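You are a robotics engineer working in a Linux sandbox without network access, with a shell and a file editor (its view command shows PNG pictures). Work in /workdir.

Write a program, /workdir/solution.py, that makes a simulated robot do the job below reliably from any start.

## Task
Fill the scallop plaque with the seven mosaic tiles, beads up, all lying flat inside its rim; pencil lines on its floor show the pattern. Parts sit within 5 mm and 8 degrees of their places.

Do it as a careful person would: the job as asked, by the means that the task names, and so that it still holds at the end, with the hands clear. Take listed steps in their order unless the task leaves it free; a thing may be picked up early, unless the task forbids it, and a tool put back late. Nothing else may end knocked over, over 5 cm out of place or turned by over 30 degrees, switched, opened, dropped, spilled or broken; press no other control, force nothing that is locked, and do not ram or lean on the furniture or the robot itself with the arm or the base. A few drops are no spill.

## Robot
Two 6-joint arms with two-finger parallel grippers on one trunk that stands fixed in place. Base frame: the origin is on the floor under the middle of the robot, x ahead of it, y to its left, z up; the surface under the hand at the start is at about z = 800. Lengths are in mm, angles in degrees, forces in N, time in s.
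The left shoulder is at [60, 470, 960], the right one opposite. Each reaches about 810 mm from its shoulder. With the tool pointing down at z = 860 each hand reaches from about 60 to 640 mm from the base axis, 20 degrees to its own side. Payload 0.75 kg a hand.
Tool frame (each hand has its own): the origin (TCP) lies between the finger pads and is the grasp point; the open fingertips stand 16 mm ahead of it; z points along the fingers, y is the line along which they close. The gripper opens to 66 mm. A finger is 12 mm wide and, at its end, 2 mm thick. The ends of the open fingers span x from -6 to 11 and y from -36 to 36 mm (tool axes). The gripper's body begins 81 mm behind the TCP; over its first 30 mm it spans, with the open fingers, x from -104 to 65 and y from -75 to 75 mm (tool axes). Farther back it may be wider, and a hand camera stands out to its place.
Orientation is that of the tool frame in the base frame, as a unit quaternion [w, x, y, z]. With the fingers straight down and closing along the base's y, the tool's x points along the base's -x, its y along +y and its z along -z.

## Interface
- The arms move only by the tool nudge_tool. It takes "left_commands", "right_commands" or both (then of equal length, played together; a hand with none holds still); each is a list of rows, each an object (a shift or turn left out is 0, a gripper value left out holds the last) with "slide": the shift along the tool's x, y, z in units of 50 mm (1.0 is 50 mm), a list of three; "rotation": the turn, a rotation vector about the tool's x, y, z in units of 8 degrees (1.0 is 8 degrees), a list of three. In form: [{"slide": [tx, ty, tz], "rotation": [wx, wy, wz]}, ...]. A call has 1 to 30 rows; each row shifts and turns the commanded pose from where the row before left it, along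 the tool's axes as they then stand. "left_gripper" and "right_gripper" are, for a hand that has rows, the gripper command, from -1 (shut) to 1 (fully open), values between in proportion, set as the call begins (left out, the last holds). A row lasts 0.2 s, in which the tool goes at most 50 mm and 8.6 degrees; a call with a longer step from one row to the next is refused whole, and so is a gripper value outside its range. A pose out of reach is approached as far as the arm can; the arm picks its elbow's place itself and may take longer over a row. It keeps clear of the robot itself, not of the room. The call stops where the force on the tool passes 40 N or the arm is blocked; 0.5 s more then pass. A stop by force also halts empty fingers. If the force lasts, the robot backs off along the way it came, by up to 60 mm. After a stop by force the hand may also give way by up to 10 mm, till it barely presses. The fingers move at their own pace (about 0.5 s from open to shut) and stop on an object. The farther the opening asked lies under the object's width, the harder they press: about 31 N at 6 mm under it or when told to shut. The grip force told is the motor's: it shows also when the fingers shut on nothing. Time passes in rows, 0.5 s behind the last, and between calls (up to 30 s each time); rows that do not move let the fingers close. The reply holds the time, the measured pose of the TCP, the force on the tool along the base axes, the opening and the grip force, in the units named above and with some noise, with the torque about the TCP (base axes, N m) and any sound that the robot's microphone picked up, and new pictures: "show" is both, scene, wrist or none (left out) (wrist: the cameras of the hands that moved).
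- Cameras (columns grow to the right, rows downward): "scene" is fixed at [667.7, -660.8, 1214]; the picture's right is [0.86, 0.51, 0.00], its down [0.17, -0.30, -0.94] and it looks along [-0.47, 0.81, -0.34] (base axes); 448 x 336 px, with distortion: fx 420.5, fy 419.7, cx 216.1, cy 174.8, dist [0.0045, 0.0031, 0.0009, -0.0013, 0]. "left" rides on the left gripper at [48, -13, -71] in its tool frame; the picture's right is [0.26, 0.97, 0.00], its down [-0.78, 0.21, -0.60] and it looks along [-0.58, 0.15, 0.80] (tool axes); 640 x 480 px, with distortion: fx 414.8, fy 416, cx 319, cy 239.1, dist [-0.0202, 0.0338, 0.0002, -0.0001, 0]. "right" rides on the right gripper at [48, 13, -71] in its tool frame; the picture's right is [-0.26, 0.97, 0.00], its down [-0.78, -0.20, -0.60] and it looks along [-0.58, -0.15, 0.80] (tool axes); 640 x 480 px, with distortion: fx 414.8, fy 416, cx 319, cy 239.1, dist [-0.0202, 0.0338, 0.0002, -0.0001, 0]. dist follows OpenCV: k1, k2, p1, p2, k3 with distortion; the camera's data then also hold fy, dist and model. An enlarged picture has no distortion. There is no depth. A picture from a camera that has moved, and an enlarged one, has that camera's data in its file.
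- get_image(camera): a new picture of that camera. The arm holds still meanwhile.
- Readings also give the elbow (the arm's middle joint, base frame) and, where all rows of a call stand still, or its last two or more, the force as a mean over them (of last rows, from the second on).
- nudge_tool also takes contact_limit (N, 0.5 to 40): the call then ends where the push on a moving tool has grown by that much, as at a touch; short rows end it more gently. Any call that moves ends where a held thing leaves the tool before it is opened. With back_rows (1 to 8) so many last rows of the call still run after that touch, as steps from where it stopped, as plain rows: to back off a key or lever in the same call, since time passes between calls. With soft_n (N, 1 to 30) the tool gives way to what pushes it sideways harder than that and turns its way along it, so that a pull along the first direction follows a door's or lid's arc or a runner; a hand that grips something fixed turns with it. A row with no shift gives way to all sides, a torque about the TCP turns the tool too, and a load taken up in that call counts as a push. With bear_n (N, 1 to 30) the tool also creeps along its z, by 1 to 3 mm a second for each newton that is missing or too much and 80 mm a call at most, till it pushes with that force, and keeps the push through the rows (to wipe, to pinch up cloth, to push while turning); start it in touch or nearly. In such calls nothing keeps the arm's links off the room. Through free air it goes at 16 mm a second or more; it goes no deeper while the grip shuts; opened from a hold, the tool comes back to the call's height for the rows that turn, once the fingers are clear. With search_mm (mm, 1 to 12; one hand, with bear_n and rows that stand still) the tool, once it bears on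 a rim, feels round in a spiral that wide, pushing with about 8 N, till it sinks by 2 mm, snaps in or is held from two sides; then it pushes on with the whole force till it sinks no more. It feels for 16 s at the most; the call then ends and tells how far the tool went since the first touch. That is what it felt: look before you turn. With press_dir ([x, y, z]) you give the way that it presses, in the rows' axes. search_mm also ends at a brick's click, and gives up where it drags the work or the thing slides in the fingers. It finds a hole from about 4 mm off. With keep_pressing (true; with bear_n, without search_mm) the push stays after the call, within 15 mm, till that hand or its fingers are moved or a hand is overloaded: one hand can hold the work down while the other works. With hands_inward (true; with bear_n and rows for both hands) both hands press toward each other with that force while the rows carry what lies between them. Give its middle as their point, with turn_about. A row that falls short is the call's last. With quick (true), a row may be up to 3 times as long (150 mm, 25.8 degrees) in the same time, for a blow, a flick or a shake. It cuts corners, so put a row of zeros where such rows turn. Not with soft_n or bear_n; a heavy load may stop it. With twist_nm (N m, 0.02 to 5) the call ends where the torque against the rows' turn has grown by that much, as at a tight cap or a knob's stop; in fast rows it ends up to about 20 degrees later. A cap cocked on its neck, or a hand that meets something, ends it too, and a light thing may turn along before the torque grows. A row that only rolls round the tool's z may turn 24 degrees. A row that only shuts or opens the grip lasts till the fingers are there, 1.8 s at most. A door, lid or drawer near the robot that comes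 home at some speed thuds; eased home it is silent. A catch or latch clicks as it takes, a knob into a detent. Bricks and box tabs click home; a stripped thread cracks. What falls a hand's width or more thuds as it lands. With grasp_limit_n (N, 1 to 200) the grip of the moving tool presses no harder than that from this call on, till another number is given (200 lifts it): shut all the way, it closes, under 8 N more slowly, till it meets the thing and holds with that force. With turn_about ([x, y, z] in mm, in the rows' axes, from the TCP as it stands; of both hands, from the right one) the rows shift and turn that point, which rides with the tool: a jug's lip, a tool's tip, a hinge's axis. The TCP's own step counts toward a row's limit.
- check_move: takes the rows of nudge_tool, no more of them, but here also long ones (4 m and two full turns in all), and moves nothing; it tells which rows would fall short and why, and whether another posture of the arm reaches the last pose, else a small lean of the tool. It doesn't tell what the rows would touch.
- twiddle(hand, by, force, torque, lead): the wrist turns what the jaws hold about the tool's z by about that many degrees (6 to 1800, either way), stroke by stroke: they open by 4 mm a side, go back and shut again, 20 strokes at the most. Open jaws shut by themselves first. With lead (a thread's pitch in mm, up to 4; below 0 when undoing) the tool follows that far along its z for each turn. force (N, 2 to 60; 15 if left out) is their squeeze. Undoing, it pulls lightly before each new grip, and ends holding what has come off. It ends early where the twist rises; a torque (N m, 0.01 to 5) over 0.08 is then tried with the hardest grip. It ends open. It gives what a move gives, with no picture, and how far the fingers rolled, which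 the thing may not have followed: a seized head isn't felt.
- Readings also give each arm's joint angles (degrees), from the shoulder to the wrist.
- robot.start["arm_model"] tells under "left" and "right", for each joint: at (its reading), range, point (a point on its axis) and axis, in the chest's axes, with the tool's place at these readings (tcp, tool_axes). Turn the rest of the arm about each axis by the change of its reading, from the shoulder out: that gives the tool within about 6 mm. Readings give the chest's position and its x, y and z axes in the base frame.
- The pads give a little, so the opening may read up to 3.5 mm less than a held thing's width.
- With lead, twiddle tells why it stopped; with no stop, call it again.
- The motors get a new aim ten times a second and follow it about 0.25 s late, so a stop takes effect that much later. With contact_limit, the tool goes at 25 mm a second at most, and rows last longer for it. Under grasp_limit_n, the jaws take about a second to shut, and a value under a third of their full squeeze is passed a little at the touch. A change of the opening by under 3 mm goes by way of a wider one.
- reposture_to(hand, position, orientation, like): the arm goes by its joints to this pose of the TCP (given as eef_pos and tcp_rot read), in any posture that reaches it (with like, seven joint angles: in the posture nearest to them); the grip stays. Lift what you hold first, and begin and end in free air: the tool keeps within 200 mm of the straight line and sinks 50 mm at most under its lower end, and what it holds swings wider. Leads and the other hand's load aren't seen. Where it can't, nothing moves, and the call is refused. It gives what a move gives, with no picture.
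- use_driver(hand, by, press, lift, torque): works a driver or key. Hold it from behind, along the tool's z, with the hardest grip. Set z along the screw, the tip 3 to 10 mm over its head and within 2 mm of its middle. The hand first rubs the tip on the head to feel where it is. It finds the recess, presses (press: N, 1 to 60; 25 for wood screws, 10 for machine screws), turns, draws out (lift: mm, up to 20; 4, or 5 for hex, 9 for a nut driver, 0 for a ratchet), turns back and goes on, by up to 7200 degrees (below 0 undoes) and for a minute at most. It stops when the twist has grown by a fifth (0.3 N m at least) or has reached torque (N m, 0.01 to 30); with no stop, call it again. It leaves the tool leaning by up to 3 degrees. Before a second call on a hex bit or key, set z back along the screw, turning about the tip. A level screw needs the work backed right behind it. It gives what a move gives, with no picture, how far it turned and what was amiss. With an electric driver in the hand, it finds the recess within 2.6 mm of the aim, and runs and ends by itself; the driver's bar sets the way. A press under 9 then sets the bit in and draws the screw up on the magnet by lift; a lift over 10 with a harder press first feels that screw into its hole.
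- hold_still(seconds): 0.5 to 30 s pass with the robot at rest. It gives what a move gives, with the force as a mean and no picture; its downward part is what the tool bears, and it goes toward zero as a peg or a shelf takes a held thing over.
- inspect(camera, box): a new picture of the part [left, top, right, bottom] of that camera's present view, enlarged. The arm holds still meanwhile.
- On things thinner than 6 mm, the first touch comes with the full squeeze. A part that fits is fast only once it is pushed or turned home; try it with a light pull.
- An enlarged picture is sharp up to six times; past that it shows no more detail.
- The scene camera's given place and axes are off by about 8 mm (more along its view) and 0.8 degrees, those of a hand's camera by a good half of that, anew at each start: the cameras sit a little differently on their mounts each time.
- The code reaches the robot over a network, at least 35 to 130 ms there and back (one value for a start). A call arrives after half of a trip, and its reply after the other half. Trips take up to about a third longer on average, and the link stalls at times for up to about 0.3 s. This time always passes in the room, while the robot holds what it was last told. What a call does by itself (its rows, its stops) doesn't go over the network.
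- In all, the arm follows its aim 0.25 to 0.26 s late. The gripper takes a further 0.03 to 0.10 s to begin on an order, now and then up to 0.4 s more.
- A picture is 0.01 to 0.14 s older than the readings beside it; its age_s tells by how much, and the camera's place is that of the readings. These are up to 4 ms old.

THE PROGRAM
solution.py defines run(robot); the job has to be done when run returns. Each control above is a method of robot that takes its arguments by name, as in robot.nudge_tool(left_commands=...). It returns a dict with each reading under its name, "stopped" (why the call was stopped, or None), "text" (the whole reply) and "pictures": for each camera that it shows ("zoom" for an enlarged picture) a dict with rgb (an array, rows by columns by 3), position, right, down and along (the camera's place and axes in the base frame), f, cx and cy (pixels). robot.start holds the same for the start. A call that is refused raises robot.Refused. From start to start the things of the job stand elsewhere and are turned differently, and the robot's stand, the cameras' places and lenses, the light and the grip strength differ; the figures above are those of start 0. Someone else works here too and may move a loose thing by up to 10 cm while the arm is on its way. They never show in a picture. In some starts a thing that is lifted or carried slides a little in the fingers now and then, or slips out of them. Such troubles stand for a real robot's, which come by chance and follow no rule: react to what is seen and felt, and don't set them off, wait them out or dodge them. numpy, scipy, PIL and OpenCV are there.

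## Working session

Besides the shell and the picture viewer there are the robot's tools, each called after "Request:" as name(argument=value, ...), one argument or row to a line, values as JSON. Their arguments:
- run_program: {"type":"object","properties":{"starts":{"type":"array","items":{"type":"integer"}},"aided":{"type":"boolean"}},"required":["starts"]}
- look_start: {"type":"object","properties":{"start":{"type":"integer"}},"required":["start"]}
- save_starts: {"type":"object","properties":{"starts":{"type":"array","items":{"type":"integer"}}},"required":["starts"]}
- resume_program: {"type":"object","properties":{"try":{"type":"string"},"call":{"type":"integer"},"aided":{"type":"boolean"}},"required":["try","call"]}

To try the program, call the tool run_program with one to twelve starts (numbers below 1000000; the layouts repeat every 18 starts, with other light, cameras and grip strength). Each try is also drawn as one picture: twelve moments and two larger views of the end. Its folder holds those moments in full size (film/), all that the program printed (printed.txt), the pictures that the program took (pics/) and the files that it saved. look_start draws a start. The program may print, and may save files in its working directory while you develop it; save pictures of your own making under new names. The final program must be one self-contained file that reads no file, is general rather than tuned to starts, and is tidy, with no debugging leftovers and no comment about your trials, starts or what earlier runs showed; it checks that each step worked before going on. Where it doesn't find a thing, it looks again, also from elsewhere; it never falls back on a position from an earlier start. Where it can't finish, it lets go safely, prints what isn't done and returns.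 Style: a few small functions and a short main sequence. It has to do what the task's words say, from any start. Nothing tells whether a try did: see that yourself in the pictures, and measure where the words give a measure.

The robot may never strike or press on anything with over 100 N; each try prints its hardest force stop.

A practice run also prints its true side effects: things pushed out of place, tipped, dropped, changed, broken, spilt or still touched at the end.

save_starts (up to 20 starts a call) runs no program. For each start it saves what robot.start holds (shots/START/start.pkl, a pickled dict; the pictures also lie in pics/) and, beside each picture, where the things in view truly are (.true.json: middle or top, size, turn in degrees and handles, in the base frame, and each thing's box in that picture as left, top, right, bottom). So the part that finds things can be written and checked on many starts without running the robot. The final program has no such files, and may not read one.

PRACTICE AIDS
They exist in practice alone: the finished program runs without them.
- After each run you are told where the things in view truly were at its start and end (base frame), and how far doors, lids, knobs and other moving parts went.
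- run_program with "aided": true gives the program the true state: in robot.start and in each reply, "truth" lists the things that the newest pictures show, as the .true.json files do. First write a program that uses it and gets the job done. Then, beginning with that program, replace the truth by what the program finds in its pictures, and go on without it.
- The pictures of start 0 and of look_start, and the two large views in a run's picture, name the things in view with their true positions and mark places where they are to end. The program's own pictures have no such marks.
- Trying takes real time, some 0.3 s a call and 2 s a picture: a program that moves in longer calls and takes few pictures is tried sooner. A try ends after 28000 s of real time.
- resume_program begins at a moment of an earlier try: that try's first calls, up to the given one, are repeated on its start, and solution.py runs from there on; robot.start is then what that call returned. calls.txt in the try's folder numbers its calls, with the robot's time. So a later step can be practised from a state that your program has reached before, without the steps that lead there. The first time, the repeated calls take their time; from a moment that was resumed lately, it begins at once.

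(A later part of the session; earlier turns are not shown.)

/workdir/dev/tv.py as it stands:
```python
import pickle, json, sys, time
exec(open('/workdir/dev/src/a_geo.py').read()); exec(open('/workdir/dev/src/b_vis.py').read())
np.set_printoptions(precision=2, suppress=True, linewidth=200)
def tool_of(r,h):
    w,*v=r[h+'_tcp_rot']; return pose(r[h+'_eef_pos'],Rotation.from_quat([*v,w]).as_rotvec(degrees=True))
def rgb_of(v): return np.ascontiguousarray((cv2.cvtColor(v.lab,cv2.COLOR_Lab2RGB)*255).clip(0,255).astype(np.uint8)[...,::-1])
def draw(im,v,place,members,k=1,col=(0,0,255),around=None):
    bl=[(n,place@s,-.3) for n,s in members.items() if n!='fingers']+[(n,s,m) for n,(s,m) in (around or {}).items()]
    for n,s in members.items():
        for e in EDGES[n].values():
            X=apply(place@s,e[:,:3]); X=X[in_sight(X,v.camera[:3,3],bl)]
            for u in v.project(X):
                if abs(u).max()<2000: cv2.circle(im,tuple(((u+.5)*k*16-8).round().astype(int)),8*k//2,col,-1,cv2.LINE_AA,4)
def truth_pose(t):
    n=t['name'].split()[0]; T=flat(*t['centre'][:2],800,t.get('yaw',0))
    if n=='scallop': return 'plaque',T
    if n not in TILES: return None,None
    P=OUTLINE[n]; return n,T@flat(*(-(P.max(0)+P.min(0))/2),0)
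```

```bash
cd /workdir; cat dev/src/c_arm.py dev/src/d_job.py
```

```text
# ---------------------------------------------------------------- the arms

SHOULDER = {'left': (60, 470, 960), 'right': (60, -470, 960)}
UPPER_ARM, FOREARM, HAND = 305.94, 300., 200.
LOWEST, HIGHEST = np.array([(-170, -85, 4, -170, 8, -174), (170, 80.5, 160, 170, 125, 174)])
DOWN = pose(turn=(0, 180, 0))
WIDE, NARROW, CARRY = 66, 34, 62
BODY = np.array([(x, y, -81, 1) for x in (-104, 65) for y in (-75, 75)])


def joints(side, tools):
    """Swing, lift, bend, roll, pitch and spin of an arm for tool poses; the bend is 0 out of reach."""
    x, y, z = np.moveaxis(tools[..., :3, 3] - HAND * tools[..., :3, 2] - SHOULDER[side], -1, 0)
    bend = np.arccos(np.clip((x * x + y * y + z * z - UPPER_ARM ** 2 - FOREARM ** 2) / (2 * UPPER_ARM * FOREARM), -1, 1))
    lift = np.arctan2(np.hypot(x, y), z) - np.arctan2(FOREARM * np.sin(bend), UPPER_ARM + FOREARM * np.cos(bend))
    swing = np.arctan2(y, x)
    forearm = Rotation.from_euler('ZY', np.stack([swing, lift + bend], -1).reshape(-1, 2)).inv().as_matrix()
    hand = forearm.reshape(*x.shape, 3, 3) @ tools[..., :3, :3]
    roll, spin = np.arctan2(hand[..., 1, 2], hand[..., 0, 2]), np.arctan2(hand[..., 2, 1], -hand[..., 2, 0])
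    return np.degrees(np.stack([swing, lift, bend, roll, np.arccos(hand[..., 2, 2].clip(-1, 1)), spin], -1))


def tool_at(side, angles):
    swing, lift, bend, roll, pitch, spin = angles
    return (flat(*SHOULDER[side], swing) @ pose(turn=(0, lift, 0)) @ pose((0, 0, UPPER_ARM), (0, bend, 0))
            @ flat(0, 0, FOREARM, roll) @ pose(turn=(0, pitch, 0)) @ flat(0, 0, HAND, spin))


def yielding(angles):
    """The lead that each joint's aim needs to bear the arm's weight, and the further lead that gets it moving."""
    load = np.sin(np.radians(angles[1])) + .6 * np.sin(np.radians(angles[1] + angles[2]))
    return np.array((0, -1.24 * load, -.3, 0, 0, 0)), np.array((.16, .52 + .5 * abs(load), .37, .15, .15, .1))


class Arm:
    """One arm with its camera. Its joints droop and stick, so their aim has to lead the goal."""

    def __init__(self, robot, side):
        self.robot, self.side = robot, side
        self.read(robot.start)
        self.white = white_of(robot.start['pictures'][side])
        self.mount = inv(self.tool) @ camera_of(robot.start['pictures'][side])
        self.mount_error = None
        self.aim, self.bias, self.shut = None, np.zeros(6), False

    def read(self, reply):
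        w, *axis = reply[self.side + '_tcp_rot']
        self.tool = pose(reply[self.side + '_eef_pos'], Rotation.from_quat([*axis, w]).as_rotvec(degrees=True))
        self.angles = joints(self.side, self.tool)
        self.gap = reply[self.side + '_finger_gap']
        return reply

    def view(self, picture):
        """The view of a picture; the open fingers in it tell how the camera sits on its mount."""
        self.tool = camera_of(picture) @ inv(self.mount)
        view = View(picture, self.white)
        if self.mount_error is None and self.gap > WIDE - 1:
            fingers, share, _ = fit(view, self.tool, {'fingers': np.eye(4)}, (4, 4, 4, .2, .2, .2), 5.)
            self.mount_error = inv(fingers) @ self.tool if share > .7 else None
        if self.mount_error is not None:
            view.camera = self.tool @ self.mount_error @ self.mount
        return view

    def look(self):
        return self.view(self.robot.get_image(camera=self.side)['pictures'][self.side])

    def look_closely(self, point, half):
        """An enlarged view round a point, reaching half pixels to each side."""
        column, row = self.look().project(point[None])[0].clip((half, .75 * half), (640 - half, 480 - .75 * half))
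        box = [int(column - half), int(row - .75 * half), int(column + half), int(row + .75 * half)]
        return self.view(self.robot.inspect(camera=self.side, box=box)['pictures']['zoom'])

    def take_over(self):
        """Give the arm a known aim, a little above where it is."""
        goal = up(20) @ self.tool
        *axis, w = Rotation.from_matrix(goal[:3, :3]).as_quat().tolist()
        self.aim = joints(self.side, goal)
        try:
            self.read(self.robot.reposture_to(hand=self.side, position=goal[:3, 3].tolist(), orientation=[w, *axis]))
        except self.robot.Refused:
            self.aim = self.angles + yielding(self.angles)[0]

    def rows(self, aim, speed):
        """The rows that take the aim evenly in the joints to a new one, with no dip on the way."""
        for count in itertools.count(1):
            path = np.array([tool_at(self.side, angles) for angles in np.linspace(self.aim, aim, count + 1)])
            path[:, 2, 3] = np.maximum(path[:, 2, 3], np.linspace(path[0, 2, 3], path[-1, 2, 3], count + 1) - 3)
            steps = np.array([between(a, b) for a, b in zip(path, path[1:])])
            if norm(steps[:, :3], axis=1).max() <= speed / 5 and norm(steps[:, 3:], axis=1).max() <= 8.4:
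                self.aim = aim
                return [{'slide': (step[:3] / 50).tolist(), 'rotation': (step[3:] / 8).tolist()} for step in steps]

    def give_up(self, why):
        self.take_over()
        return Setback(f'the {self.side} arm {why}')

    def play(self, rows, gap):
        grip = {} if gap is None else {self.side + '_gripper': 2 * gap / WIDE - 1}
        for first in range(0, len(rows), 30):
            try:
                reply = self.read(self.robot.nudge_tool(**{self.side + '_commands': rows[first:first + 30]}, **grip))
            except self.robot.Refused as refusal:
                raise self.give_up(f'refused a move: {refusal}')
            if reply['stopped']:
                raise self.give_up(f"was stopped: {reply['stopped']}")

    def grip(self, gap):
        self.shut = gap == 0
        self.play([{}] * 4, gap)

    def step(self, goal, gap=None, speed=200., learn=True):
        """One move to a goal. In free air, what is left of the way tells how the joints' aim is biased."""
        start, end = self.angles, joints(self.side, goal).clip(LOWEST, HIGHEST)
        if norm(between(goal, tool_at(self.side, end))) > 15:
            raise Setback(f'the {self.side} arm does not reach there')
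        rows = []
        for angles, pace in (start, 240), (end, speed):
            sag, sticking = yielding(angles)
            aim = angles + sag + self.bias + sticking * np.clip((end - start) / .12, -1, 1)
            rows += self.rows(aim.clip(LOWEST, HIGHEST), pace)
        self.play(rows + [{}] * 2, gap)
        if abs(self.angles - end).max() > 8:
            raise self.give_up('did not follow')
        if learn:
            lead, moved = self.aim - self.angles - sag, self.angles - start
            sliding = np.clip((abs(moved) - .18) / .15, 0, 1)
            stuck = self.bias.clip(lead - sticking, lead + sticking)
            self.bias += .2 * (sliding * (lead - sticking * np.sign(moved)) + (1 - sliding) * stuck - self.bias)

    def go(self, goal, within=6., **options):
        for _ in range(2):
            self.step(goal, **options)
            if norm(self.tool[:3, 3] - goal[:3, 3]) < within:
                break

    def travel(self, goal):
        """Go to a pose high over the table, straight up first if the hand is low; an empty hand opens wide."""
        if self.tool[2, 3] < TABLE + CARRY + 10:
            self.go(up(TABLE + CARRY + 25 - self.tool[2, 3]) @ self.tool, speed=120)
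        self.go(goal, 10, gap=None if self.shut else WIDE)

    def touch_down(self, goal):
        """Sink toward the goal in short steps until the hand no longer follows; tells if it met something."""
        for height in np.arange(self.tool[2, 3] - goal[2, 3] - 3, 0, -3):
            self.step(up(height) @ goal, learn=False)
            if self.tool[2, 3] - goal[2, 3] - height > 5:
                return True
        return False


# ---------------------------------------------------------------- planning

YAWS, LEANS = np.array(list(itertools.product(range(0, 360, 15), (0, 9, -9, 17, -17, 24, -24, -30, -35)))).T
ATTITUDES = np.array([flat(0, 0, 0, yaw) @ DOWN @ pose(turn=(0, lean, 0)) for yaw, lean in zip(YAWS, LEANS)])
GRASPS = np.array([up(THICK + 10 + .05 * abs(lean)) @ attitude @ flat(-3, 0, -10) for attitude, lean in zip(ATTITUDES, LEANS)])


def viewpoints(distance):
    """Tool poses, one for each attitude, from which a point shows above the fingers."""
    return up(15) @ ATTITUDES @ flat(.36 * distance - 48, 0, 71 - .93 * distance)


def strain(side, tools):
    """How awkward tool poses are for an arm; infinite where the joints or the gripper have no room to spare."""
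    angles = joints(side, tools)
    room = ((angles > LOWEST + (5, 5, 13, 5, 17, 9)) & (angles < HIGHEST - (5, 3, 5, 60, 3, 9))).all(-1)
    room &= (tools[..., 2, :] @ BODY.T).min(-1) > TABLE + 25
    return np.where(room, (np.maximum(45 - angles[..., 2], 0) / 14) ** 2 + (angles[..., 5] / 150) ** 4, np.inf)


def efforts(side, places):
    """For tile poses and each grasp: the effort of working there, and the spin of the wrist."""
    places = places[..., None, :, :]
    poses = places @ GRASPS, up(CARRY) @ places @ GRASPS, places @ viewpoints(190)
    effort = np.max([strain(side, tools) for tools in poses], 0) + (LEANS / np.where(LEANS < 0, 17, 22)) ** 2
    return effort, joints(side, poses[0])[..., 5]


def carrying(start, end, grasp=slice(None)):
    """The cost of carrying a tile with one grasp or with each, from the efforts at both ends."""
    twist = abs(start[1] - end[1])
    return (2 + start[0] + end[0] + twist / 200 + np.where(twist > 110, abs(LEANS), 0))[..., grasp]


def laying(side, plaque, name):
    """The efforts at a cell; grasps count less whose camera looks on from over the plaque."""
    effort, spin = efforts(side, plaque @ CELL[name])
    facing = ATTITUDES[:, :2, 0] @ CELL[name][:2, 3] / 50
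    return 2 * effort + (1 + facing) * .8, spin


def spots_turned(spots):
    return np.array([flat(x, y, TABLE, yaw) for x, y in spots for yaw in range(0, 360, 30)]).reshape(-1, 4, 4)


def route(place, plaque, name, spots, penalty):
    """The first leg of a tile's cheapest way to its cell: (cost, side, grasp, spot or None)."""
    starts, ends, options = {}, {}, []
    for side in SHOULDER:
        effort, spin = efforts(side, place)
        starts[side], ends[side] = (effort + penalty[side], spin), laying(side, plaque, name)
        cost = carrying(starts[side], ends[side])
        options.append((cost.min(), side, cost.argmin(), None))
    if len(spots) and min(option[0] for option in options) > 6:
        stops = spots_turned(spots[::len(spots) // 80 + 1])
        at_stops = {side: efforts(side, stops) for side in SHOULDER}
        onward = np.min([carrying(at_stops[side], ends[side]).min(1) for side in SHOULDER], 0)
        for side in SHOULDER:
            cost = carrying(starts[side], at_stops[side]) + onward.clip(0, 60)[:, None] + 2
            stop, grasp = np.unravel_index(cost.argmin(), cost.shape)
            options.append((cost.min(), side, grasp, stops[stop]))
    return min(options, key=lambda option: option[0])


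def clearances(name, place, laid):
    """The gaps that a tile at a place in the plaque leaves to the rim's sides and to the laid tiles."""
    def corners(tile, spot):
        return apply(spot, at_height(OUTLINE[tile], 0))[:, :2]

    def beyond(polygon, points):
        normals, offsets = sides(polygon)
        return (points @ normals.T - offsets).min(0).max()

    own, (normals, offsets) = corners(name, place), sides(WELL)
    others = [corners(other, spot) for other, spot in laid.items() if other != name]
    return np.r_[(offsets - own @ normals.T).min(0), [max(beyond(own, other), beyond(other, own)) for other in others]]


def best_place(name, cost):
    """The pose near a tile's cell with the least cost(pose, its offset from the cell)."""
    def at(x):
        return CELL[name] @ flat(x[0], x[1], 0, x[2])

    simplex = np.r_[np.zeros((1, 3)), np.eye(3)]
    return at(minimize(lambda x: cost(at(x), x), np.zeros(3), method='Nelder-Mead', options={'initial_simplex': simplex}).x)


def entry_place(name, laid):
    """Where a tile goes down with the most room on all sides."""
    return best_place(name, lambda place, x: np.exp(-2 * clearances(name, place, laid)).sum() + .002 * (x * x) @ (1, 1, 4))


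def room_left(name, place, laid):
    """The gaps between a tile and the cells that are still empty."""
    return clearances(name, place, {other: CELL[other] for other in TILES if other not in laid})[len(WELL):]


def snug_place(name, laid):
    """Where to push a tile, a little into the rim and its neighbours, to leave room for the others."""
    def cost(place, x):
        pressed = np.minimum(clearances(name, place, laid) + .6, 0)
        return np.exp(-.7 * room_left(name, place, laid)).sum() + 3 * pressed @ pressed + .01 * x @ x

    return best_place(name, cost)


# ---------------------------------------------------------------- the job

GROUND = np.stack(np.meshgrid(np.arange(150, 660, 10.), np.arange(-380, 600, 10.), [TABLE]), -1)[:, :, 0]
MIDDLE = flat(410, 90, TABLE)
TRIES = 10


def attempt(step, *arguments):
    """What a step gives, or True if it met a setback."""
    try:
        return step(*arguments)
    except Setback as setback:
        print(setback)
        return True


def around_point(place, radius):
    return norm(GROUND[..., :2] - place[:2, 3], axis=2) < radius


def blockers(plaque, group, but=None, margin=.7):
    """The plaque and the tiles in it as things that may hide another."""
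    return {name: (plaque @ place, margin) for name, place in group.items() if name != but}


def lies_right(name, place):
    """Whether a tile at this pose in the plaque lies flat in its cell."""
    error = between(CELL[name], place)
    return norm(error[:2]) < 4 and abs(error[5]) < 6 and norm(error[3:5]) < 3 and error[2] < 3


class Job:
    """What is known of the table, and the steps that get one tile after the other into the plaque."""

    def __init__(self, robot):
        self.arms = {side: Arm(robot, side) for side in SHOULDER}
        self.arm = self.arms['left']
        self.places = {}                                            # the plaque and the loose tiles, in the base frame
        self.missing = dict.fromkeys(('plaque', *TILES), MIDDLE)    # where to look for the things not found
        self.laid = {}                                              # the tiles that lie right, in the plaque
        self.touched = False                                        # whether they have to be inspected anew
        self.tile = self.grasp = self.held = None                   # the tile in work, its grasp, its pose in the tool
        self.tries = dict.fromkeys(self.missing, 0)
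        self.penalty = {name: {side: np.zeros(len(GRASPS)) for side in SHOULDER} for name in TILES}
        self.unseen = np.ones(GROUND.shape[:2])
        self.bare = np.zeros(GROUND.shape[:2], bool)
        self.table = np.zeros(GROUND.shape[:2], bool)               # where things have lain
        self.random = np.random.default_rng(0)
        for side, arm in self.arms.items():
            self.scan(arm.view(robot.start['pictures'][side]))
        for arm in self.arms.values():
            arm.take_over()

    # finding things

    def group(self):
        return {'plaque': np.eye(4), **self.laid}

    def lose(self, name, last_seen):
        self.places.pop(name, None)
        self.missing[name] = flat(*last_seen[:2, 3], TABLE, yaw_of(last_seen))
        self.unseen[:] = 1
        return Setback(f"the {name if name == 'plaque' else name + ' tile'} is not where it was")

    def scan(self, view):
        """Note the missing things that a view shows, and where the table is bare."""
        for name, near in list(self.missing.items()):
            place = locate(view, name, near, 520, self.group() if name == 'plaque' else None)
            if place is not None:
                self.places[name] = place
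                self.table |= around_point(place, 90 if name == 'plaque' else 45)
                del self.missing[name]
        light, tinted = (view.sample(view.channel(name), view.project(GROUND)) for name in ('light', 'tinted'))
        steep = around_point(view.camera, view.camera[2, 3] - TABLE) & ~np.isnan(light)
        self.bare[steep] = ((light > 1.8) & (tinted < .5))[steep]
        near = norm(GROUND - view.camera[:3, 3], axis=2) < 520
        self.unseen[cv2.erode(np.uint8(near & ~np.isnan(light)), np.ones((7, 7))) > 0] *= .15

    def use(self, side):
        """The arm of this side, with the other one out of its way."""
        for arm in self.arms.values():
            if arm.side != side:
                self.park(arm)
        self.arm = self.arms[side]
        return self.arm

    def park(self, arm):
        rest = flat(330, SHOULDER[arm.side][1], 1040) @ DOWN
        if norm(between(rest, arm.tool)[:3]) > 80:
            arm.travel(rest)

    def look_from_above(self, point, distance, whim=0):
        """Bring a camera to where it has a point in view; whim varies the side that it looks from."""
        tools, costs = flat(*point[:2], TABLE) @ viewpoints(distance), {}
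        for arm in [self.arm] if self.arm.shut else self.arms.values():
            turning = abs(joints(arm.side, tools)[:, 5] - arm.angles[5]) / 150
            costs[arm.side] = strain(arm.side, tools) + abs(LEANS - 17) / 15 + turning + 1.5 * (arm is not self.arm)
            costs[arm.side] -= whim * np.cos(np.radians(YAWS) - self.random.uniform(0, 2 * np.pi))
        side = min(costs, key=lambda side: costs[side].min())
        if np.isfinite(costs[side].min()):
            self.use(side).travel(tools[costs[side].argmin()])
        return self.arm

    def survey(self, at_least=0):
        """Look over the table for the missing things, first round the places where they were seen last."""
        for count in range(16):
            if count >= at_least and not self.missing:
                break
            centres = [near[:3, 3] for near in self.missing.values()] or [MIDDLE[:3, 3]]
            spread = np.min([norm((GROUND - centre) * (1, .6, 1), axis=2) for centre in centres], 0)
            worth = cv2.blur(self.unseen / (1 + (spread / 170) ** 4), (15, 15), borderType=cv2.BORDER_CONSTANT)
            point = GROUND.reshape(-1, 3)[worth.argmax()]
            self.unseen[norm(GROUND - point, axis=2) < 80] *= .3
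            self.scan(self.look_from_above(point, 340 if count < 8 else 270, count // 4).look())
        for name in self.missing:
            self.tries[name] += 4

    def free_spots(self, name):
        """Spots with room for a tile, between the places where things have lain."""
        disc = cv2.getStructuringElement(cv2.MORPH_ELLIPSE, (11, 11)).astype(np.float32)
        free = cv2.filter2D(np.float32(self.bare), -1, disc / disc.sum(), borderType=cv2.BORDER_CONSTANT) > .95
        hull = cv2.convexHull(cv2.findNonZero(np.uint8(self.table)))
        free &= cv2.fillConvexPoly(np.zeros(free.shape), hull, 1) > 0
        for other, place in self.places.items():
            free &= ~around_point(place, 0 if other == name else 155 if other == 'plaque' else 100)
        return GROUND[::2, ::2][free[::2, ::2]][:, :2]

    # handling a tile

    def pick(self, target):
        """Take the tile by its bead and lift it."""
        arm, name, grasp = self.arm, self.tile, GRASPS[self.grasp]
        beside = inv(self.places[name]) @ self.places['plaque']
        arm.travel(self.places[name] @ viewpoints(190)[self.grasp])
        place = locate(arm.look(), name, self.places[name], 130, around=blockers(self.places['plaque'], self.group()))
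        if place is None:
            raise self.lose(name, self.places[name])
        self.places[name] = place
        if not np.isfinite(carrying(efforts(arm.side, place), efforts(arm.side, target), self.grasp)):
            raise Setback(f'the {name} tile needs another grasp')
        for height in 34, 21, 11, 4, 0, 0, 0:
            arm.step(up(height) @ place @ grasp, WIDE if height > 30 else NARROW, 120)
            reach, around = 4. if height > 30 else 2.5, blockers(place @ beside, self.group())
            place, share, _ = fit(arm.look(), place, {name: np.eye(4)}, (8, 8, 6, 2, 2, 5), reach, around)
            if share < .45:
                raise self.lose(name, self.places[name])
            self.places[name] = place
            if height == 0 and (abs(between(place @ grasp, arm.tool)) < (2.5, 3, 2.6, 2, 3, 4)).all():
                break
        else:
            raise Setback(f'the fingers do not get round the bead of the {name} tile')
        self.held = inv(arm.tool) @ place
        arm.grip(0)
        arm.go(up(CARRY) @ arm.tool, 10, speed=120)
        self.check_hold(arm.look(), 3.)

    def check_hold(self, view, reach, around=None):
        """Measure how the tile sits in the fingers; gives its pose."""
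        held, share = fit_held(view, self.arm.tool, self.tile, self.held, reach, around)
        for sunk, tilt in itertools.product((0, 5), (0, -10, 10)) if share < .55 else ():
            slid = fit_held(view, self.arm.tool, self.tile, pose((0, 0, sunk), (0, tilt, 0)) @ self.held, 3., around)
            if slid[1] > share + .05:
                held, share = slid
        if self.arm.gap < 8 or share < .35:
            raise Setback(f'the {self.tile} tile does not sit in the fingers')
        self.held = held
        return self.arm.tool @ held

    def let_go(self):
        """Ease the arm, open the fingers and draw them up past the bead."""
        self.arm.step(self.arm.tool, learn=False)
        self.places[self.tile] = self.arm.tool @ self.held
        self.held = None
        self.arm.grip(NARROW)
        self.arm.step(up(35) @ self.arm.tool, speed=100)

    def set_down(self, spot):
        """Put the held tile on a spot, which it has to meet at the table's height."""
        arm = self.arm
        self.bare &= ~around_point(spot, 30)
        arm.travel(up(CARRY) @ spot @ inv(self.held))
        attempt(self.check_hold, arm.look(), 2.)
        for height in 42, 33, 26:
            arm.step(up(height) @ spot @ inv(self.held))
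        if not arm.touch_down(up(-25) @ spot @ inv(self.held)) or (arm.tool @ self.held)[2, 3] > spot[2, 3] + 14:
            raise Setback(f'there is no free table under the {self.tile} tile')
        self.let_go()

    def put_back(self):
        """Get the hand free after a setback: set the tile down nearby, unless it has left the fingers."""
        arm, place = self.arm, self.arm.tool @ self.held
        if arm.gap < 8:
            self.held, self.touched = None, True
            arm.grip(NARROW)
            raise self.lose(self.tile, place)
        stops = np.r_[spots_turned(self.free_spots(self.tile)), [self.places[self.tile]]]
        cost = carrying((0, arm.angles[5]), efforts(arm.side, stops), self.grasp)
        cost[-1] = 50
        self.set_down(stops[np.argmin(cost + norm(stops[:, :3, 3] - place[:3, 3], axis=1) / 200)])

    # laying a tile

    def track(self, reach):
        """Look at the held tile and the plaque; gives the tile's pose in the plaque."""
        view, plaque = self.arm.look(), self.places['plaque']
        tile = self.check_hold(view, 1.5, blockers(plaque, self.group()))
        slack, around = np.array((1, 1, 1, .3, .3, .4)) * reach, {self.tile: (tile, 1.5)}
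        shifts = itertools.product((0, -reach, reach), repeat=2) if reach > 5 else [(0, 0)]
        fits = [fit(view, plaque @ flat(x, y, 0), self.group(), slack, min(reach, 5), around) for x, y in shifts]
        found, share, _ = max(fits, key=lambda found: found[1] * found[2] ** .5)
        if share < .5:
            raise self.lose('plaque', plaque)
        self.places['plaque'] = found
        return inv(found) @ tile

    def guide(self, place, height):
        """One step of the held tile toward a height over a place in the plaque; gives where it got to."""
        self.arm.step(self.places['plaque'] @ up(height) @ place @ inv(self.held), speed=100, learn=height > THICK)
        return self.track(2 if height < 25 else 4)

    def insert(self, entry):
        """Lower the held tile by sight; tells whether it got down between the rim and its neighbours."""
        for height in 17, 12.5, 9, 5, 2, .5:
            place = self.guide(entry, height)
            if apply(place, at_height(OUTLINE[self.tile], 0))[:, 2].max() < FLOOR + 4:
                return True
            if height == 9 and clearances(self.tile, place, self.laid).min() < -.3:
                break
        self.guide(flat(*place[:2, 3], FLOOR, yaw_of(place)), 22)
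        return False

    def lay(self):
        """Put the held tile into its cell and push it snug."""
        entry = entry_place(self.tile, self.laid)
        self.arm.travel(up(CARRY - 10) @ self.places['plaque'] @ entry @ inv(self.held))
        self.touched = True
        self.track(14)
        for height in 40, 30, 23:
            self.guide(entry, height)
        if not any(self.insert(entry @ flat(*self.random.normal(0, .5, 2) * (count > 2), 0)) for count in range(8)):
            raise Setback(f'the {self.tile} tile does not go in')
        snug = snug_place(self.tile, self.laid) if len(self.laid) < len(TILES) - 1 else entry
        for height in 1.2, 0, 0, 0:
            place = self.guide(snug, height)
            if height == 0 and (room_left(self.tile, place, self.laid) > .8).all():
                break
        self.let_go()

    def inspect(self):
        """Look at the plaque from above and keep as laid only the tiles that lie flat in their cells."""
        plaque = self.places['plaque']
        loose = {name: inv(plaque) @ self.places[name] for name in TILES if name in self.places}
        group = self.group() | {name: place for name, place in loose.items() if norm(between(CELL[name], place)[:2]) < 12}
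        right, wrong, seen = {}, {}, False
        for whim in 0, 2, 4:
            view = self.look_from_above(plaque[:3, 3], 300, whim).look_closely(plaque[:3, 3], 190)
            found = locate(view, 'plaque', plaque, 130, group)
            if found is None:
                continue
            plaque, seen = found, True
            for name in group.keys() - right.keys() - {'plaque'}:
                alone, around = {name: np.eye(4)}, blockers(plaque, group, name, -.3)
                place, share, _ = fit(view, plaque @ group[name], alone, (3, 3, 2, 5, 5, 4), 2., around)
                place = inv(plaque) @ place
                if share > .45 and lies_right(name, place):
                    level = plaque @ flat(*place[:2, 3], FLOOR, yaw_of(place))
                    right[name] = inv(plaque) @ fit(view, level, alone, (3, 3, .01, .01, .01, 4), 1., around)[0]
                elif share > .6:
                    wrong[name] = place
            if len(right) == len(group) - 1:
                break
        if not seen:
            raise self.lose('plaque', plaque)
        self.places['plaque'], self.laid, self.touched = plaque, right, False
        for name in group.keys() - {'plaque'}:
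            if name in right:
                self.places.pop(name, None)
            elif name in wrong:
                self.places[name] = plaque @ wrong[name]
            else:
                self.lose(name, plaque @ group[name])

    def crowder(self, name):
        """The laid tile that has to lie better before there is room for this one, if there is such a tile."""
        gaps = {other: clearances(name, CELL[name], {other: place})[-1]
                for other, place in self.laid.items() if self.tries[other] < 4}
        worst = min(gaps, key=gaps.get, default=None)
        if worst and gaps[worst] < .5 and clearances(name, entry_place(name, self.laid), self.laid).min() < .45:
            return worst

    def advance(self, name):
        """Bring a tile one leg nearer to its cell."""
        plaque = self.places['plaque']
        if name in self.laid:
            self.places[name], self.touched = plaque @ self.laid.pop(name), True
        self.tries[name] += 1
        self.bare |= around_point(self.places[name], 60)
        cost, side, grasp, spot = route(self.places[name], plaque, name, self.free_spots(name), self.penalty[name])
        if not np.isfinite(cost):
            self.survey(4)
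            raise Setback(f'the {name} tile is out of reach')
        self.use(side)
        self.tile, self.grasp = name, grasp
        self.penalty[name][side] += 3 * np.cos(np.radians(YAWS - YAWS[grasp])).clip(0) ** 4
        self.pick(plaque @ CELL[name] if spot is None else spot)
        if spot is None:
            self.lay()
        else:
            self.set_down(spot)
            self.penalty[name][side][:] = 0

    def proceed(self):
        """Take the step that is due; tells whether there was one."""
        todo = [name for name in TILES if name not in self.laid and self.tries[name] < TRIES]
        name = min(todo, key=lambda name: self.tries[name] // 4, default=None)
        if 'plaque' in self.missing and self.tries['plaque'] < TRIES:
            self.survey()
        elif self.held is not None:
            self.put_back()
        elif 'plaque' in self.missing or not (name or self.touched):
            return False
        elif self.touched:
            self.inspect()
        elif name in self.missing:
            self.survey()
        else:
            self.advance(self.crowder(name) or name)
        return True


def run(robot):
    job = Job(robot)
    attempt(job.survey, 4)
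    for _ in range(150):
        if not attempt(job.proceed):
            break
    for arm in job.arms.values():
        attempt(job.park, arm)
    left = [name for name in TILES if name not in job.laid]
    print(f"Not done: these tiles are not in their cells: {', '.join(left)}." if left else 'All seven tiles are laid.')
```

```bash
cd /workdir; ls runs | tail -30; cat dev/ov.py; cat dev/src/z_dbg.py; cat dev/src/x_drop.py; sed -n 95,135p runs/017_start13/trace.txt
```

```text
011_start3
011_start9
012_start0
012_start3
012_start9
013_start0
013_start3
013_start7
013_start9
014_start0
015_start10
015_start11
015_start3
015_start6
016_start1
016_start4
016_start5
016_start8
017_start12
017_start13
017_start15
017_start16
017_start17
017_start20
017_start32
017_start37
017_start40
017_start41
017_start44
017_start47
from tv import *
def load(run):
    return pickle.load(open(f'/workdir/runs/{run}/log.pkl','rb'))
def view_of(L,tag):
    (pic,white),cam,png,tool=L['views'][tag]; v=View({**pic,'rgb':cv2.imdecode(png,1)},white); v.camera=cam; v.tool=tool; return v
def overlay(L,n,k=1,plain=False):
    tag=[t for t in L["views"] if t[0]>=n][0]; n=tag[0]; v=view_of(L,tag); im=cv2.resize(rgb_of(v),None,fx=k,fy=k,interpolation=cv2.INTER_CUBIC); best={}
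    for t,fn,guess,members,slack,reach,around,r in L['fits']:
        key=tuple(members)
        if t==tag and (key not in best or r[1]*r[2]**.5>best[key][0][1]*best[key][0][2]**.5): best[key]=(r,members,around)
    y=0
    for key,(r,members,around) in best.items():
        if not plain: draw(im,v,r[0],members,k,(0,0,255) if 'plaque' in key else (0,255,0),around)
        y+=16; cv2.putText(im,f'{n} {key[0]} {r[1]:.2f} {r[2]}',(4,im.shape[0]-y),0,.5,(0,255,255),1)
    return im
if __name__=='__main__':
    L=load(sys.argv[1]); cols=int(sys.argv[2]); k=2 if 'x2' in sys.argv else 1
    ims=[overlay(L,int(n),k,'plain' in sys.argv) for n in sys.argv[3:] if n.isdigit()]
    if 'top' in sys.argv: ims=[im[:300*k] for im in ims]
    while len(ims)%cols: ims.append(ims[0]*0)
    cv2.imwrite('v.png',np.vstack([np.hstack(ims[i:i+cols]) for i in range(0,len(ims),cols)]))


# ---------------------------------------------------------------- development logging
import pickle, time, traceback, sys
np.set_printoptions(precision=1, suppress=True, linewidth=220)
_L = dict(calls=[], fits=[], notes=[]); _n = [0]; _t = [0.]; _txt = open('trace.txt', 'w')
def note(*a):
    print(f'[{_n[0]} {_t[0]:.0f}]', *a, file=_txt, flush=True)
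class _Robot:
    def __init__(s, r): s._r = r; s.start = r.start; s.Refused = r.Refused
    def __getattr__(s, name):
        def call(**k):
            r = getattr(s._r, name)(**k); _n[0] += 1; _t[0] = r.get('t', _t[0])
            for c, p in (r.get('pictures') or {}).items(): p['tag'] = (_n[0], c)
            _L['calls'].append((name, k, {a: b for a, b in r.items() if a != 'pictures'}))
            if r['stopped'] or 'ound' in r['text']: note('TEXT', r['stopped'], [l for l in r['text'].split('\n') if 'ound' in l][:2])
            return r
        return call
_vinit = View.__init__
def _view(s, picture, white):
    _vinit(s, picture, white); s.tag = picture.get('tag'); s.args = ({k: v for k, v in picture.items() if k != 'rgb'}, white)
View.__init__ = _view
_fit = fit
def fit(view, guess, members, slack, reach=4., around=None):
    r = _fit(view, guess, members, slack, reach, around)
    _L['fits'].append((view.tag, sys._getframe(1).f_code.co_name, guess, members, slack, reach, around, r))
    return r
def _wrap(cls, name, after):
    f = getattr(cls, name) if cls else globals()[name]
    def g(*a, **k):
        r = f(*a, **k); after(r, *a, **k); return r
    setattr(cls, name, g) if cls else globals().__setitem__(name, g)
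def _xyz(T): return between(np.eye(4), T)
def _keep(v, s, picture): _L.setdefault('views', {})[v.tag] = (v.args, v.camera, cv2.imencode('.webp', picture['rgb'], [cv2.IMWRITE_WEBP_QUALITY, 101])[1], s.tool)
_wrap(Arm, 'view', _keep)
_wrap(Arm, 'step', lambda r, s, goal, *a, **k: (_L.setdefault('steps', []).append((_n[0], s.side, goal, s.aim, s.angles, s.bias.copy(), k.get('learn', True))), note('      step', s.side[0], goal[:3, 3], 'err', s.tool[:3, 3] - goal[:3, 3], goal[:3, :3] @ between(goal, s.tool)[3:], 'bias', s.bias.round(2).tolist(), s.gap)))
_wrap(None, 'route', lambda r, place, plaque, name, spots, *a: note('ROUTE', name, _xyz(place), len(spots), 'cost %.1f' % r[0], r[1], YAWS[r[2]], LEANS[r[2]], None if r[3] is None else _xyz(r[3])))
_wrap(None, 'locate', lambda r, view, name, *a, **k: r is not None and note(' locate', name, _xyz(r), [(round(f[-1][1], 2), f[-1][2]) for f in _L['fits'][-6:] if f[-1][0] is r]))
def _hold(r, s, *a):
    s._h = 'bead %s axis %.1f yaw %.1f %.2f' % (apply(s.held, np.array([0, 0, 16.5]))[::2], np.degrees(np.arctan2(s.held[0, 2], -s.held[2, 2])), np.degrees(np.arctan2(s.held[1, 0], -s.held[0, 0])), _L['fits'][-1][-1][1])
    if sys._getframe(2).f_code.co_name != 'track': note(' hold', s.tile, s._h)
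_wrap(Job, 'check_hold', _hold)
_wrap(Job, 'track', lambda r, s, reach: note('  track', s.tile, between(_L['aim'], r), 'clear %.1f' % clearances(s.tile, r, s.laid).min(), '%.2f' % max(f[-1][1] for f in _L['fits'][-(9 if reach > 5 else 1):]), _L['fits'][-1][-1][2], s._h))
_wrap(None, 'entry_place', lambda r, name, laid: (_L.__setitem__('aim', r), note('ENTRY', name, between(CELL[name], r)[[0, 1, 5]], 'clear %.2f' % clearances(name, r, laid).min())))
_wrap(None, 'snug_place', lambda r, name, laid: (_L.__setitem__('aim', r), note('SNUG', name, between(CELL[name], r)[[0, 1, 5]])))
_wrap(Job, 'insert', lambda r, s, *a: note('INSERT', s.tile, r))
_wrap(Arm, 'touch_down', lambda r, s, *a: note('TOUCH', r))
_wrap(Job, 'inspect', lambda r, s, *a: note('LAID', *[f'{n} {between(CELL[n], p)[[0, 1, 5]]} {clearances(n, p, s.laid).min():.1f};' for n, p in s.laid.items()]))
_sinit = Setback.__init__
def _setback(s, *a): _sinit(s, *a); note('SETBACK', *a)
Setback.__init__ = _setback
_run = run
def run(robot):
    for c, p in robot.start['pictures'].items(): p['tag'] = (0, c)
    t0 = time.time()
    try: _run(_Robot(robot))
    except Exception: traceback.print_exc(); note(traceback.format_exc())
    print('calls', _n[0], 'robot s', _t[0], 'real s', round(time.time() - t0), 'cpu', round(time.process_time()))
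    pickle.dump(_L, open('log.pkl', 'wb'))

# ---- development only: drop each tile once
_D = dict(fraction=None, height=None, done=set(), rng=None)
_play, _lay, _guide = Arm.play, Job.lay, Job.guide
def _play2(s, rows, gap):
    if _D['fraction'] is not None and s.shut and len(rows) > 3:
        k = max(1, int((len(rows) - 2) * _D['fraction'])); _D['fraction'] = None
        _play(s, rows[:k], gap); note('DROP on the way', s.tool[:3, 3]); _play(s, rows[k:], 26); _play(s, [{}] * 3, 0)
    else: _play(s, rows, gap)
def _lay2(s):
    if _D['rng'] is None: _D['rng'] = np.random.default_rng(int(s.arms['left'].robot.start['left_eef_pos'][0] * 10))
    if s.tile not in _D['done']:
        _D['done'].add(s.tile); u = _D['rng'].uniform()
        if u < .6: _D['fraction'] = _D['rng'].uniform(.4, 1)
        else: _D['height'] = _D['rng'].choice([40, 23, 12.5])
    _lay(s)
def _guide2(s, place, height):
    if height == _D['height']:
        _D['height'] = None; note('DROP before', height); _play(s.arm, [{}] * 3, 26); _play(s.arm, [{}] * 3, 0)
    return _guide(s, place, height)
Arm.play, Job.lay, Job.guide = _play2, _lay2, _guide2
[106 158]  hold teal bead [2.8 9.6] axis -0.1 yaw -149.6 0.72
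[107 162]       step r [212.3  21.6 888.1] err [-0.8 -0.1 -1.3] [-0.1  0.2 -0.2] bias [-0.01, 0.1, -0.03, 0.1, 0.03, -0.0] 16.5
[108 162]  hold teal bead [2.9 9.6] axis -0.2 yaw -149.5 0.72
[109 164]       step r [212.3  21.6 868.1] err [-0.1  0.9  0.1] [-0.2  0.3  0.1] bias [-0.01, 0.03, 0.1, 0.06, -0.09, 0.01] 16.5
[110 165]       step r [212.3  21.6 859.1] err [-0.4  0.7  2.2] [-0.2  0.2  0.1] bias [-0.01, 0.01, 0.23, 0.04, -0.24, 0.02] 16.5
[111 167]       step r [212.3  21.6 852.1] err [1.2 1.6 5. ] [ 0.6 -0.1 -0.1] bias [-0.01, 0.1, 0.27, 0.03, -0.25, 0.03] 16.5
[112 168]       step r [212.3  21.6 854.1] err [1.2 1.4 2.3] [ 0.6 -0.1 -0.3] bias [-0.01, 0.1, 0.27, 0.03, -0.25, 0.03] 16.5
[113 170]       step r [212.3  21.6 851.1] err [1.7 0.9 3. ] [ 0.8 -0.3 -0.2] bias [-0.01, 0.1, 0.27, 0.03, -0.25, 0.03] 16.5
[114 171]       step r [212.3  21.6 848.1] err [2.1 0.8 4.7] [ 0.6 -0.2 -0.3] bias [-0.01, 0.1, 0.27, 0.03, -0.25, 0.03] 16.5
[115 173]       step r [212.3  21.6 845.1] err [2.2 1.4 5.2] [ 0.9 -0.4 -0.2] bias [-0.01, 0.1, 0.27, 0.03, -0.25, 0.03] 16.5
[115 173] TOUCH True
[115 173] SETBACK there is no free table under the teal tile
[116 175]       step r [214.5  23.  887. ] err [ 0.1 -1.7 -4.4] [-0.4  0.  -0.1] bias [-0.01, 0.06, 0.17, 0.03, -0.18, 0.02] 16.5
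[117 177]       step r [252.3 -38.4 888.1] err [-1.1  0.2 -2.3] [-0.3  0.2 -0.4] bias [-0.03, -0.01, 0.19, 0.01, -0.21, -0.08] 16.5
[118 177]  hold teal bead [5.9 6.4] axis -17.3 yaw -151.1 0.47
[119 179]       step r [253.3 -38.2 866.4] err [ 0.5 -0.6 -1.5] [-0.2 -0.1  0. ] bias [-0.02, -0.04, 0.18, 0.05, -0.2, -0.09] 16.5
[120 181]       step r [253.3 -38.2 857.4] err [ 0.9 -0.   0.2] [-0.3 -0.2 -0.1] bias [-0.02, -0.07, 0.23, 0.12, -0.27, -0.14] 16.5
[121 182]       step r [253.3 -38.2 850.4] err [-0.5 -0.3  0.3] [ 0.1  0.  -0. ] bias [-0.02, -0.03, 0.19, 0.12, -0.23, -0.14] 16.5
[122 184]       step r [253.3 -38.2 847.7] err [-0.6  0.4  0.2] [0.1 0.  0.1] bias [-0.02, -0.03, 0.19, 0.12, -0.23, -0.14] 16.5
[123 185]       step r [253.3 -38.2 844.7] err [0.2 0.4 1. ] [ 0.1 -0.1  0.1] bias [-0.02, -0.03, 0.19, 0.12, -0.23, -0.14] 16.5
[124 186]       step r [253.3 -38.2 841.7] err [0.3 0.4 0.8] [ 0.2 -0.2  0.1] bias [-0.02, -0.03, 0.19, 0.12, -0.23, -0.14] 16.5
[125 188]       step r [253.3 -38.2 838.7] err [0.1 1.3 1.5] [ 0.4 -0.2  0.1] bias [-0.02, -0.03, 0.19, 0.12, -0.23, -0.14] 16.5
[126 189]       step r [253.3 -38.2 835.7] err [-0.6  1.1  1. ] [ 0.5 -0.   0.3] bias [-0.02, -0.03, 0.19, 0.12, -0.23, -0.14] 16.5
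[127 191]       step r [253.3 -38.2 832.7] err [-0.4 -0.   1.1] [-0.1  0.2  0.2] bias [-0.02, -0.03, 0.19, 0.12, -0.23, -0.14] 16.5
[128 192]       step r [253.3 -38.2 829.7] err [ 0.2 -0.2  0.4] [-0.1 -0.1  0.2] bias [-0.02, -0.03, 0.19, 0.12, -0.23, -0.14] 16.5
[129 194]       step r [253.3 -38.2 826.7] err [0.6 0.5 2.2] [ 0.2 -0.2  0.2] bias [-0.02, -0.03, 0.19, 0.12, -0.23, -0.14] 16.5
[130 195]       step r [253.3 -38.2 823.7] err [0.9 0.9 5. ] [ 0.3 -0.3  0.1] bias [-0.02, -0.03, 0.19, 0.12, -0.23, -0.14] 16.5
[131 196]       step r [253.3 -38.2 820.7] err [1.1 2.  6.7] [ 0.6 -0.3  0.2] bias [-0.02, -0.03, 0.19, 0.12, -0.23, -0.14] 16.5
[131 196] TOUCH True
[132 198]       step r [254.4 -36.2 827.4] err [0.1 0.3 0.1] [ 0.1 -0.1  0. ] bias [-0.02, -0.03, 0.19, 0.12, -0.23, -0.14] 16.5
[134 201]       step r [254.5 -35.9 862.5] err [ 0.  -1.3 -2.2] [-0.2  0.1 -0.2] bias [-0.02, -0.07, 0.14, 0.14, -0.21, -0.21] 34.5
[134 201] ROUTE teal [ 251.4  -37.4  803.1    0.9    0.5 -119.8] 60 cost 2.9 left 120 0 None
[135 203]       step r [254.5 -37.2 887. ] err [-0.4 -1.2 -1.6] [-0.   0.1 -0.1] bias [-0.02, -0.06, 0.07, 0.13, -0.16, -0.23] 34.5
[136 207]       step r [ 330. -470. 1040.] err [-0.6  0.6  0.2] [ 0.3 -0.3  0. ] bias [0.0, 0.01, 0.02, 0.06, -0.11, -0.2] 66.0
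[137 212]       step l [230.1 -39.  923.6] err [ 0.1 -0.6 -0.7] [ 0.2 -0.   0.3] bias [-0.0, 0.2, -0.21, 0.06, 0.09, -0.0] 65.5
[138 212]  locate teal [ 258.5  -12.8  800.6   -2.7    6.1 -114.8] [(np.float64(0.82), 156)]
[139 215]       step l [263.6 -14.  860.8] err [-0.3  0.8 -1.6] [ 0.1 -0.2 -0.1] bias [0.01, 0.21, -0.29, 0.02, 0.15, -0.01] 65.5
[141 217]       step l [265.8 -18.8 850.7] err [ 0.1  0.3 -0.2] [-0.  -0.1 -0.1] bias [0.01, 0.22, -0.33, -0.01, 0.18, -0.01] 33.5
[143 218]       step l [266.5 -19.1 841.1] err [-0.   0.1 -1. ] [ 0.1  0.1 -0.1] bias [0.01, 0.19, -0.31, -0.0, 0.16, -0.03] 33.5
[145 220]       step l [267.5 -19.5 834.5] err [-0.4  0.2 -0.2] [-0.1 -0.  -0. ] bias [0.02, 0.22, -0.37, -0.0, 0.21, -0.03] 33.5
[147 222]       step l [267.8 -19.8 830.6] err [ 0.8 -1.3 -1. ] [-0.2 -0.1  0.2] bias [0.02, 0.17, -0.29, -0.0, 0.25, -0.02] 33.5
```

```bash
cd /workdir/dev; python ov.py 017_start13 2 106 108 118 138 plain; ls ../runs/017_start13 ../runs/017_start13/film | head -40; cat ../runs/017_start13/printed.txt
```

```text
../runs/017_start13:
calls.txt
film
film.png
log.pkl
pics
printed.txt
solution.py
trace.txt

../runs/017_start13/film:
00_0s.png
01_28s.png
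02_66s.png
03_89s.png
04_120s.png
05_153s.png
06_212s.png
07_264s.png
08_328s.png
09_405s.png
10_555s.png
11_644s.png
the teal tile is not where it was
the teal tile does not sit in the fingers
the teal tile is not where it was
there is no free table under the teal tile
All seven tiles are laid.
calls 487 robot s 643.7 real s 1085 cpu 94
```

View /workdir/dev/v.png

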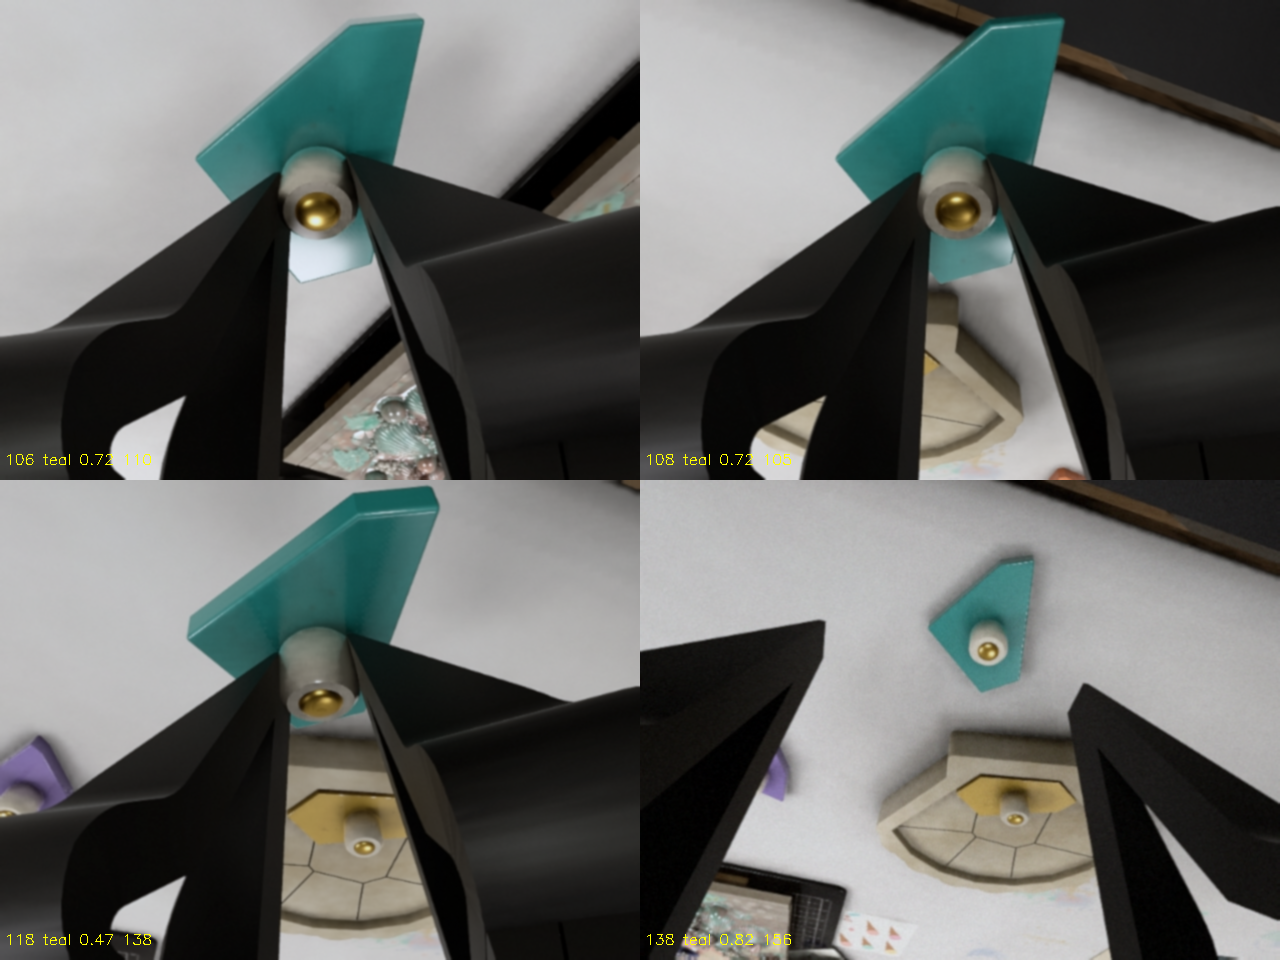

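```bash
cd /workdir; grep -n "locate plaque\|ROUTE\|SETBACK" runs/017_start13/trace.txt | head -30; tail -5 runs/017_start13/calls.txt; ls runs/017_start13/*.json 2>/dev/null; ls shots
```

```text
3:[0 0]  locate plaque [400.8  21.5 801.1  -0.3   0.9 -80.9] [(np.float64(0.89), 497)]
16:[14 31] ROUTE yellow [214.7   2.6 807.7   5.5   2.5  99.7] 34 cost 4.1 left 315 0 None
59:[62 91]  locate plaque [389.9  58.5 794.1   0.8   5.8 -76.8] [(np.float64(0.91), 1119)]
61:[62 91] ROUTE teal [ 379.8 -278.5  796.8   -0.4   -1.4  171.8] 52 cost 7.1 right 225 0 [ 230.  -20.  800.   -0.   -0. -150.]
66:[67 104] SETBACK the teal tile is not where it was
70:[70 108] ROUTE teal [ 469.2 -216.6  801.3    1.     1.   158. ] 68 cost 7.3 right 300 0 [ 210.   20.  800.   -0.   -0. -150.]
79:[85 128] SETBACK the teal tile does not sit in the fingers
80:[86 130] SETBACK the teal tile is not where it was
82:[89 132]  locate plaque [396.1  25.7 801.7  -0.5   1.2 -80.9] [(np.float64(0.93), 969)]
86:[91 136] ROUTE teal [ 466.  -200.6  797.3   -0.4   -2.3  162.2] 68 cost 7.2 right 150 0 [ 210.   20.  800.   -0.   -0. -120.]
106:[115 173] SETBACK there is no free table under the teal tile
126:[134 201] ROUTE teal [ 251.4  -37.4  803.1    0.9    0.5 -119.8] 60 cost 2.9 left 120 0 None
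164:[177 254]  locate plaque [383.9  37.1 802.5  -2.1   3.3 -80.1] [(np.float64(0.92), 1319)]
166:[177 254] ROUTE blue [374.7 279.2 804.8   7.9   1.2 155. ] 66 cost 8.6 left 120 0 [ 250.  120.  800.   -0.   -0. -120.]
194:[210 303] ROUTE blue [ 251.5  117.   801.5   -0.1   -1.2 -119.9] 66 cost 4.0 left 15 -9 None
233:[254 352]  locate plaque [378.8  46.5 797.5  -1.9   6.3 -79. ] [(np.float64(0.85), 1211)]
235:[254 352] ROUTE purple [ 398.2 -155.8  798.8    0.8    1.6  -28.3] 132 cost 6.9 right 120 0 [250. -40. 800.  -0.  -0. -90.]
264:[288 404] ROUTE purple [251.1 -38.7 802.5   0.5  -0.  -90.1] 132 cost 2.5 left 90 0 None
306:[335 462]  locate plaque [383.9  37.3 802.7  -2.4   2.7 -80.2] [(np.float64(0.91), 1600)]
308:[335 462] ROUTE orange [480.3 220.3 784.3  -0.2   6.2   2.9] 166 cost 5.4 left 30 -17 None
346:[378 512]  locate plaque [379.5  46.6 797.3  -2.2   6.4 -79. ] [(np.float64(0.83), 1404)]
348:[378 512] ROUTE green [ 275.2  243.1  806.9   -8.3    1.4 -164.6] 197 cost 4.0 left 45 -9 None
386:[421 564]  locate plaque [379.2  46.6 797.   -2.2   6.3 -79. ] [(np.float64(0.82), 1571)]
389:[421 564] ROUTE pink [ 311.2  392.8  808.3   -7.     2.6 -147.6] 221 cost 3.6 left 60 0 None
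451:[486 638]  locate plaque [380.7  46.9 796.6  -2.2   5.9 -79.1] [(np.float64(0.88), 1593)]
483 635.8 s nudge_tool
484 637.8 s nudge_tool
485 637.9 s get_image
486 638.2 s inspect
487 643.7 s nudge_tool
0
1
10
11
12
13
14
15
16
17
2
3
4
5
6
7
8
9
```

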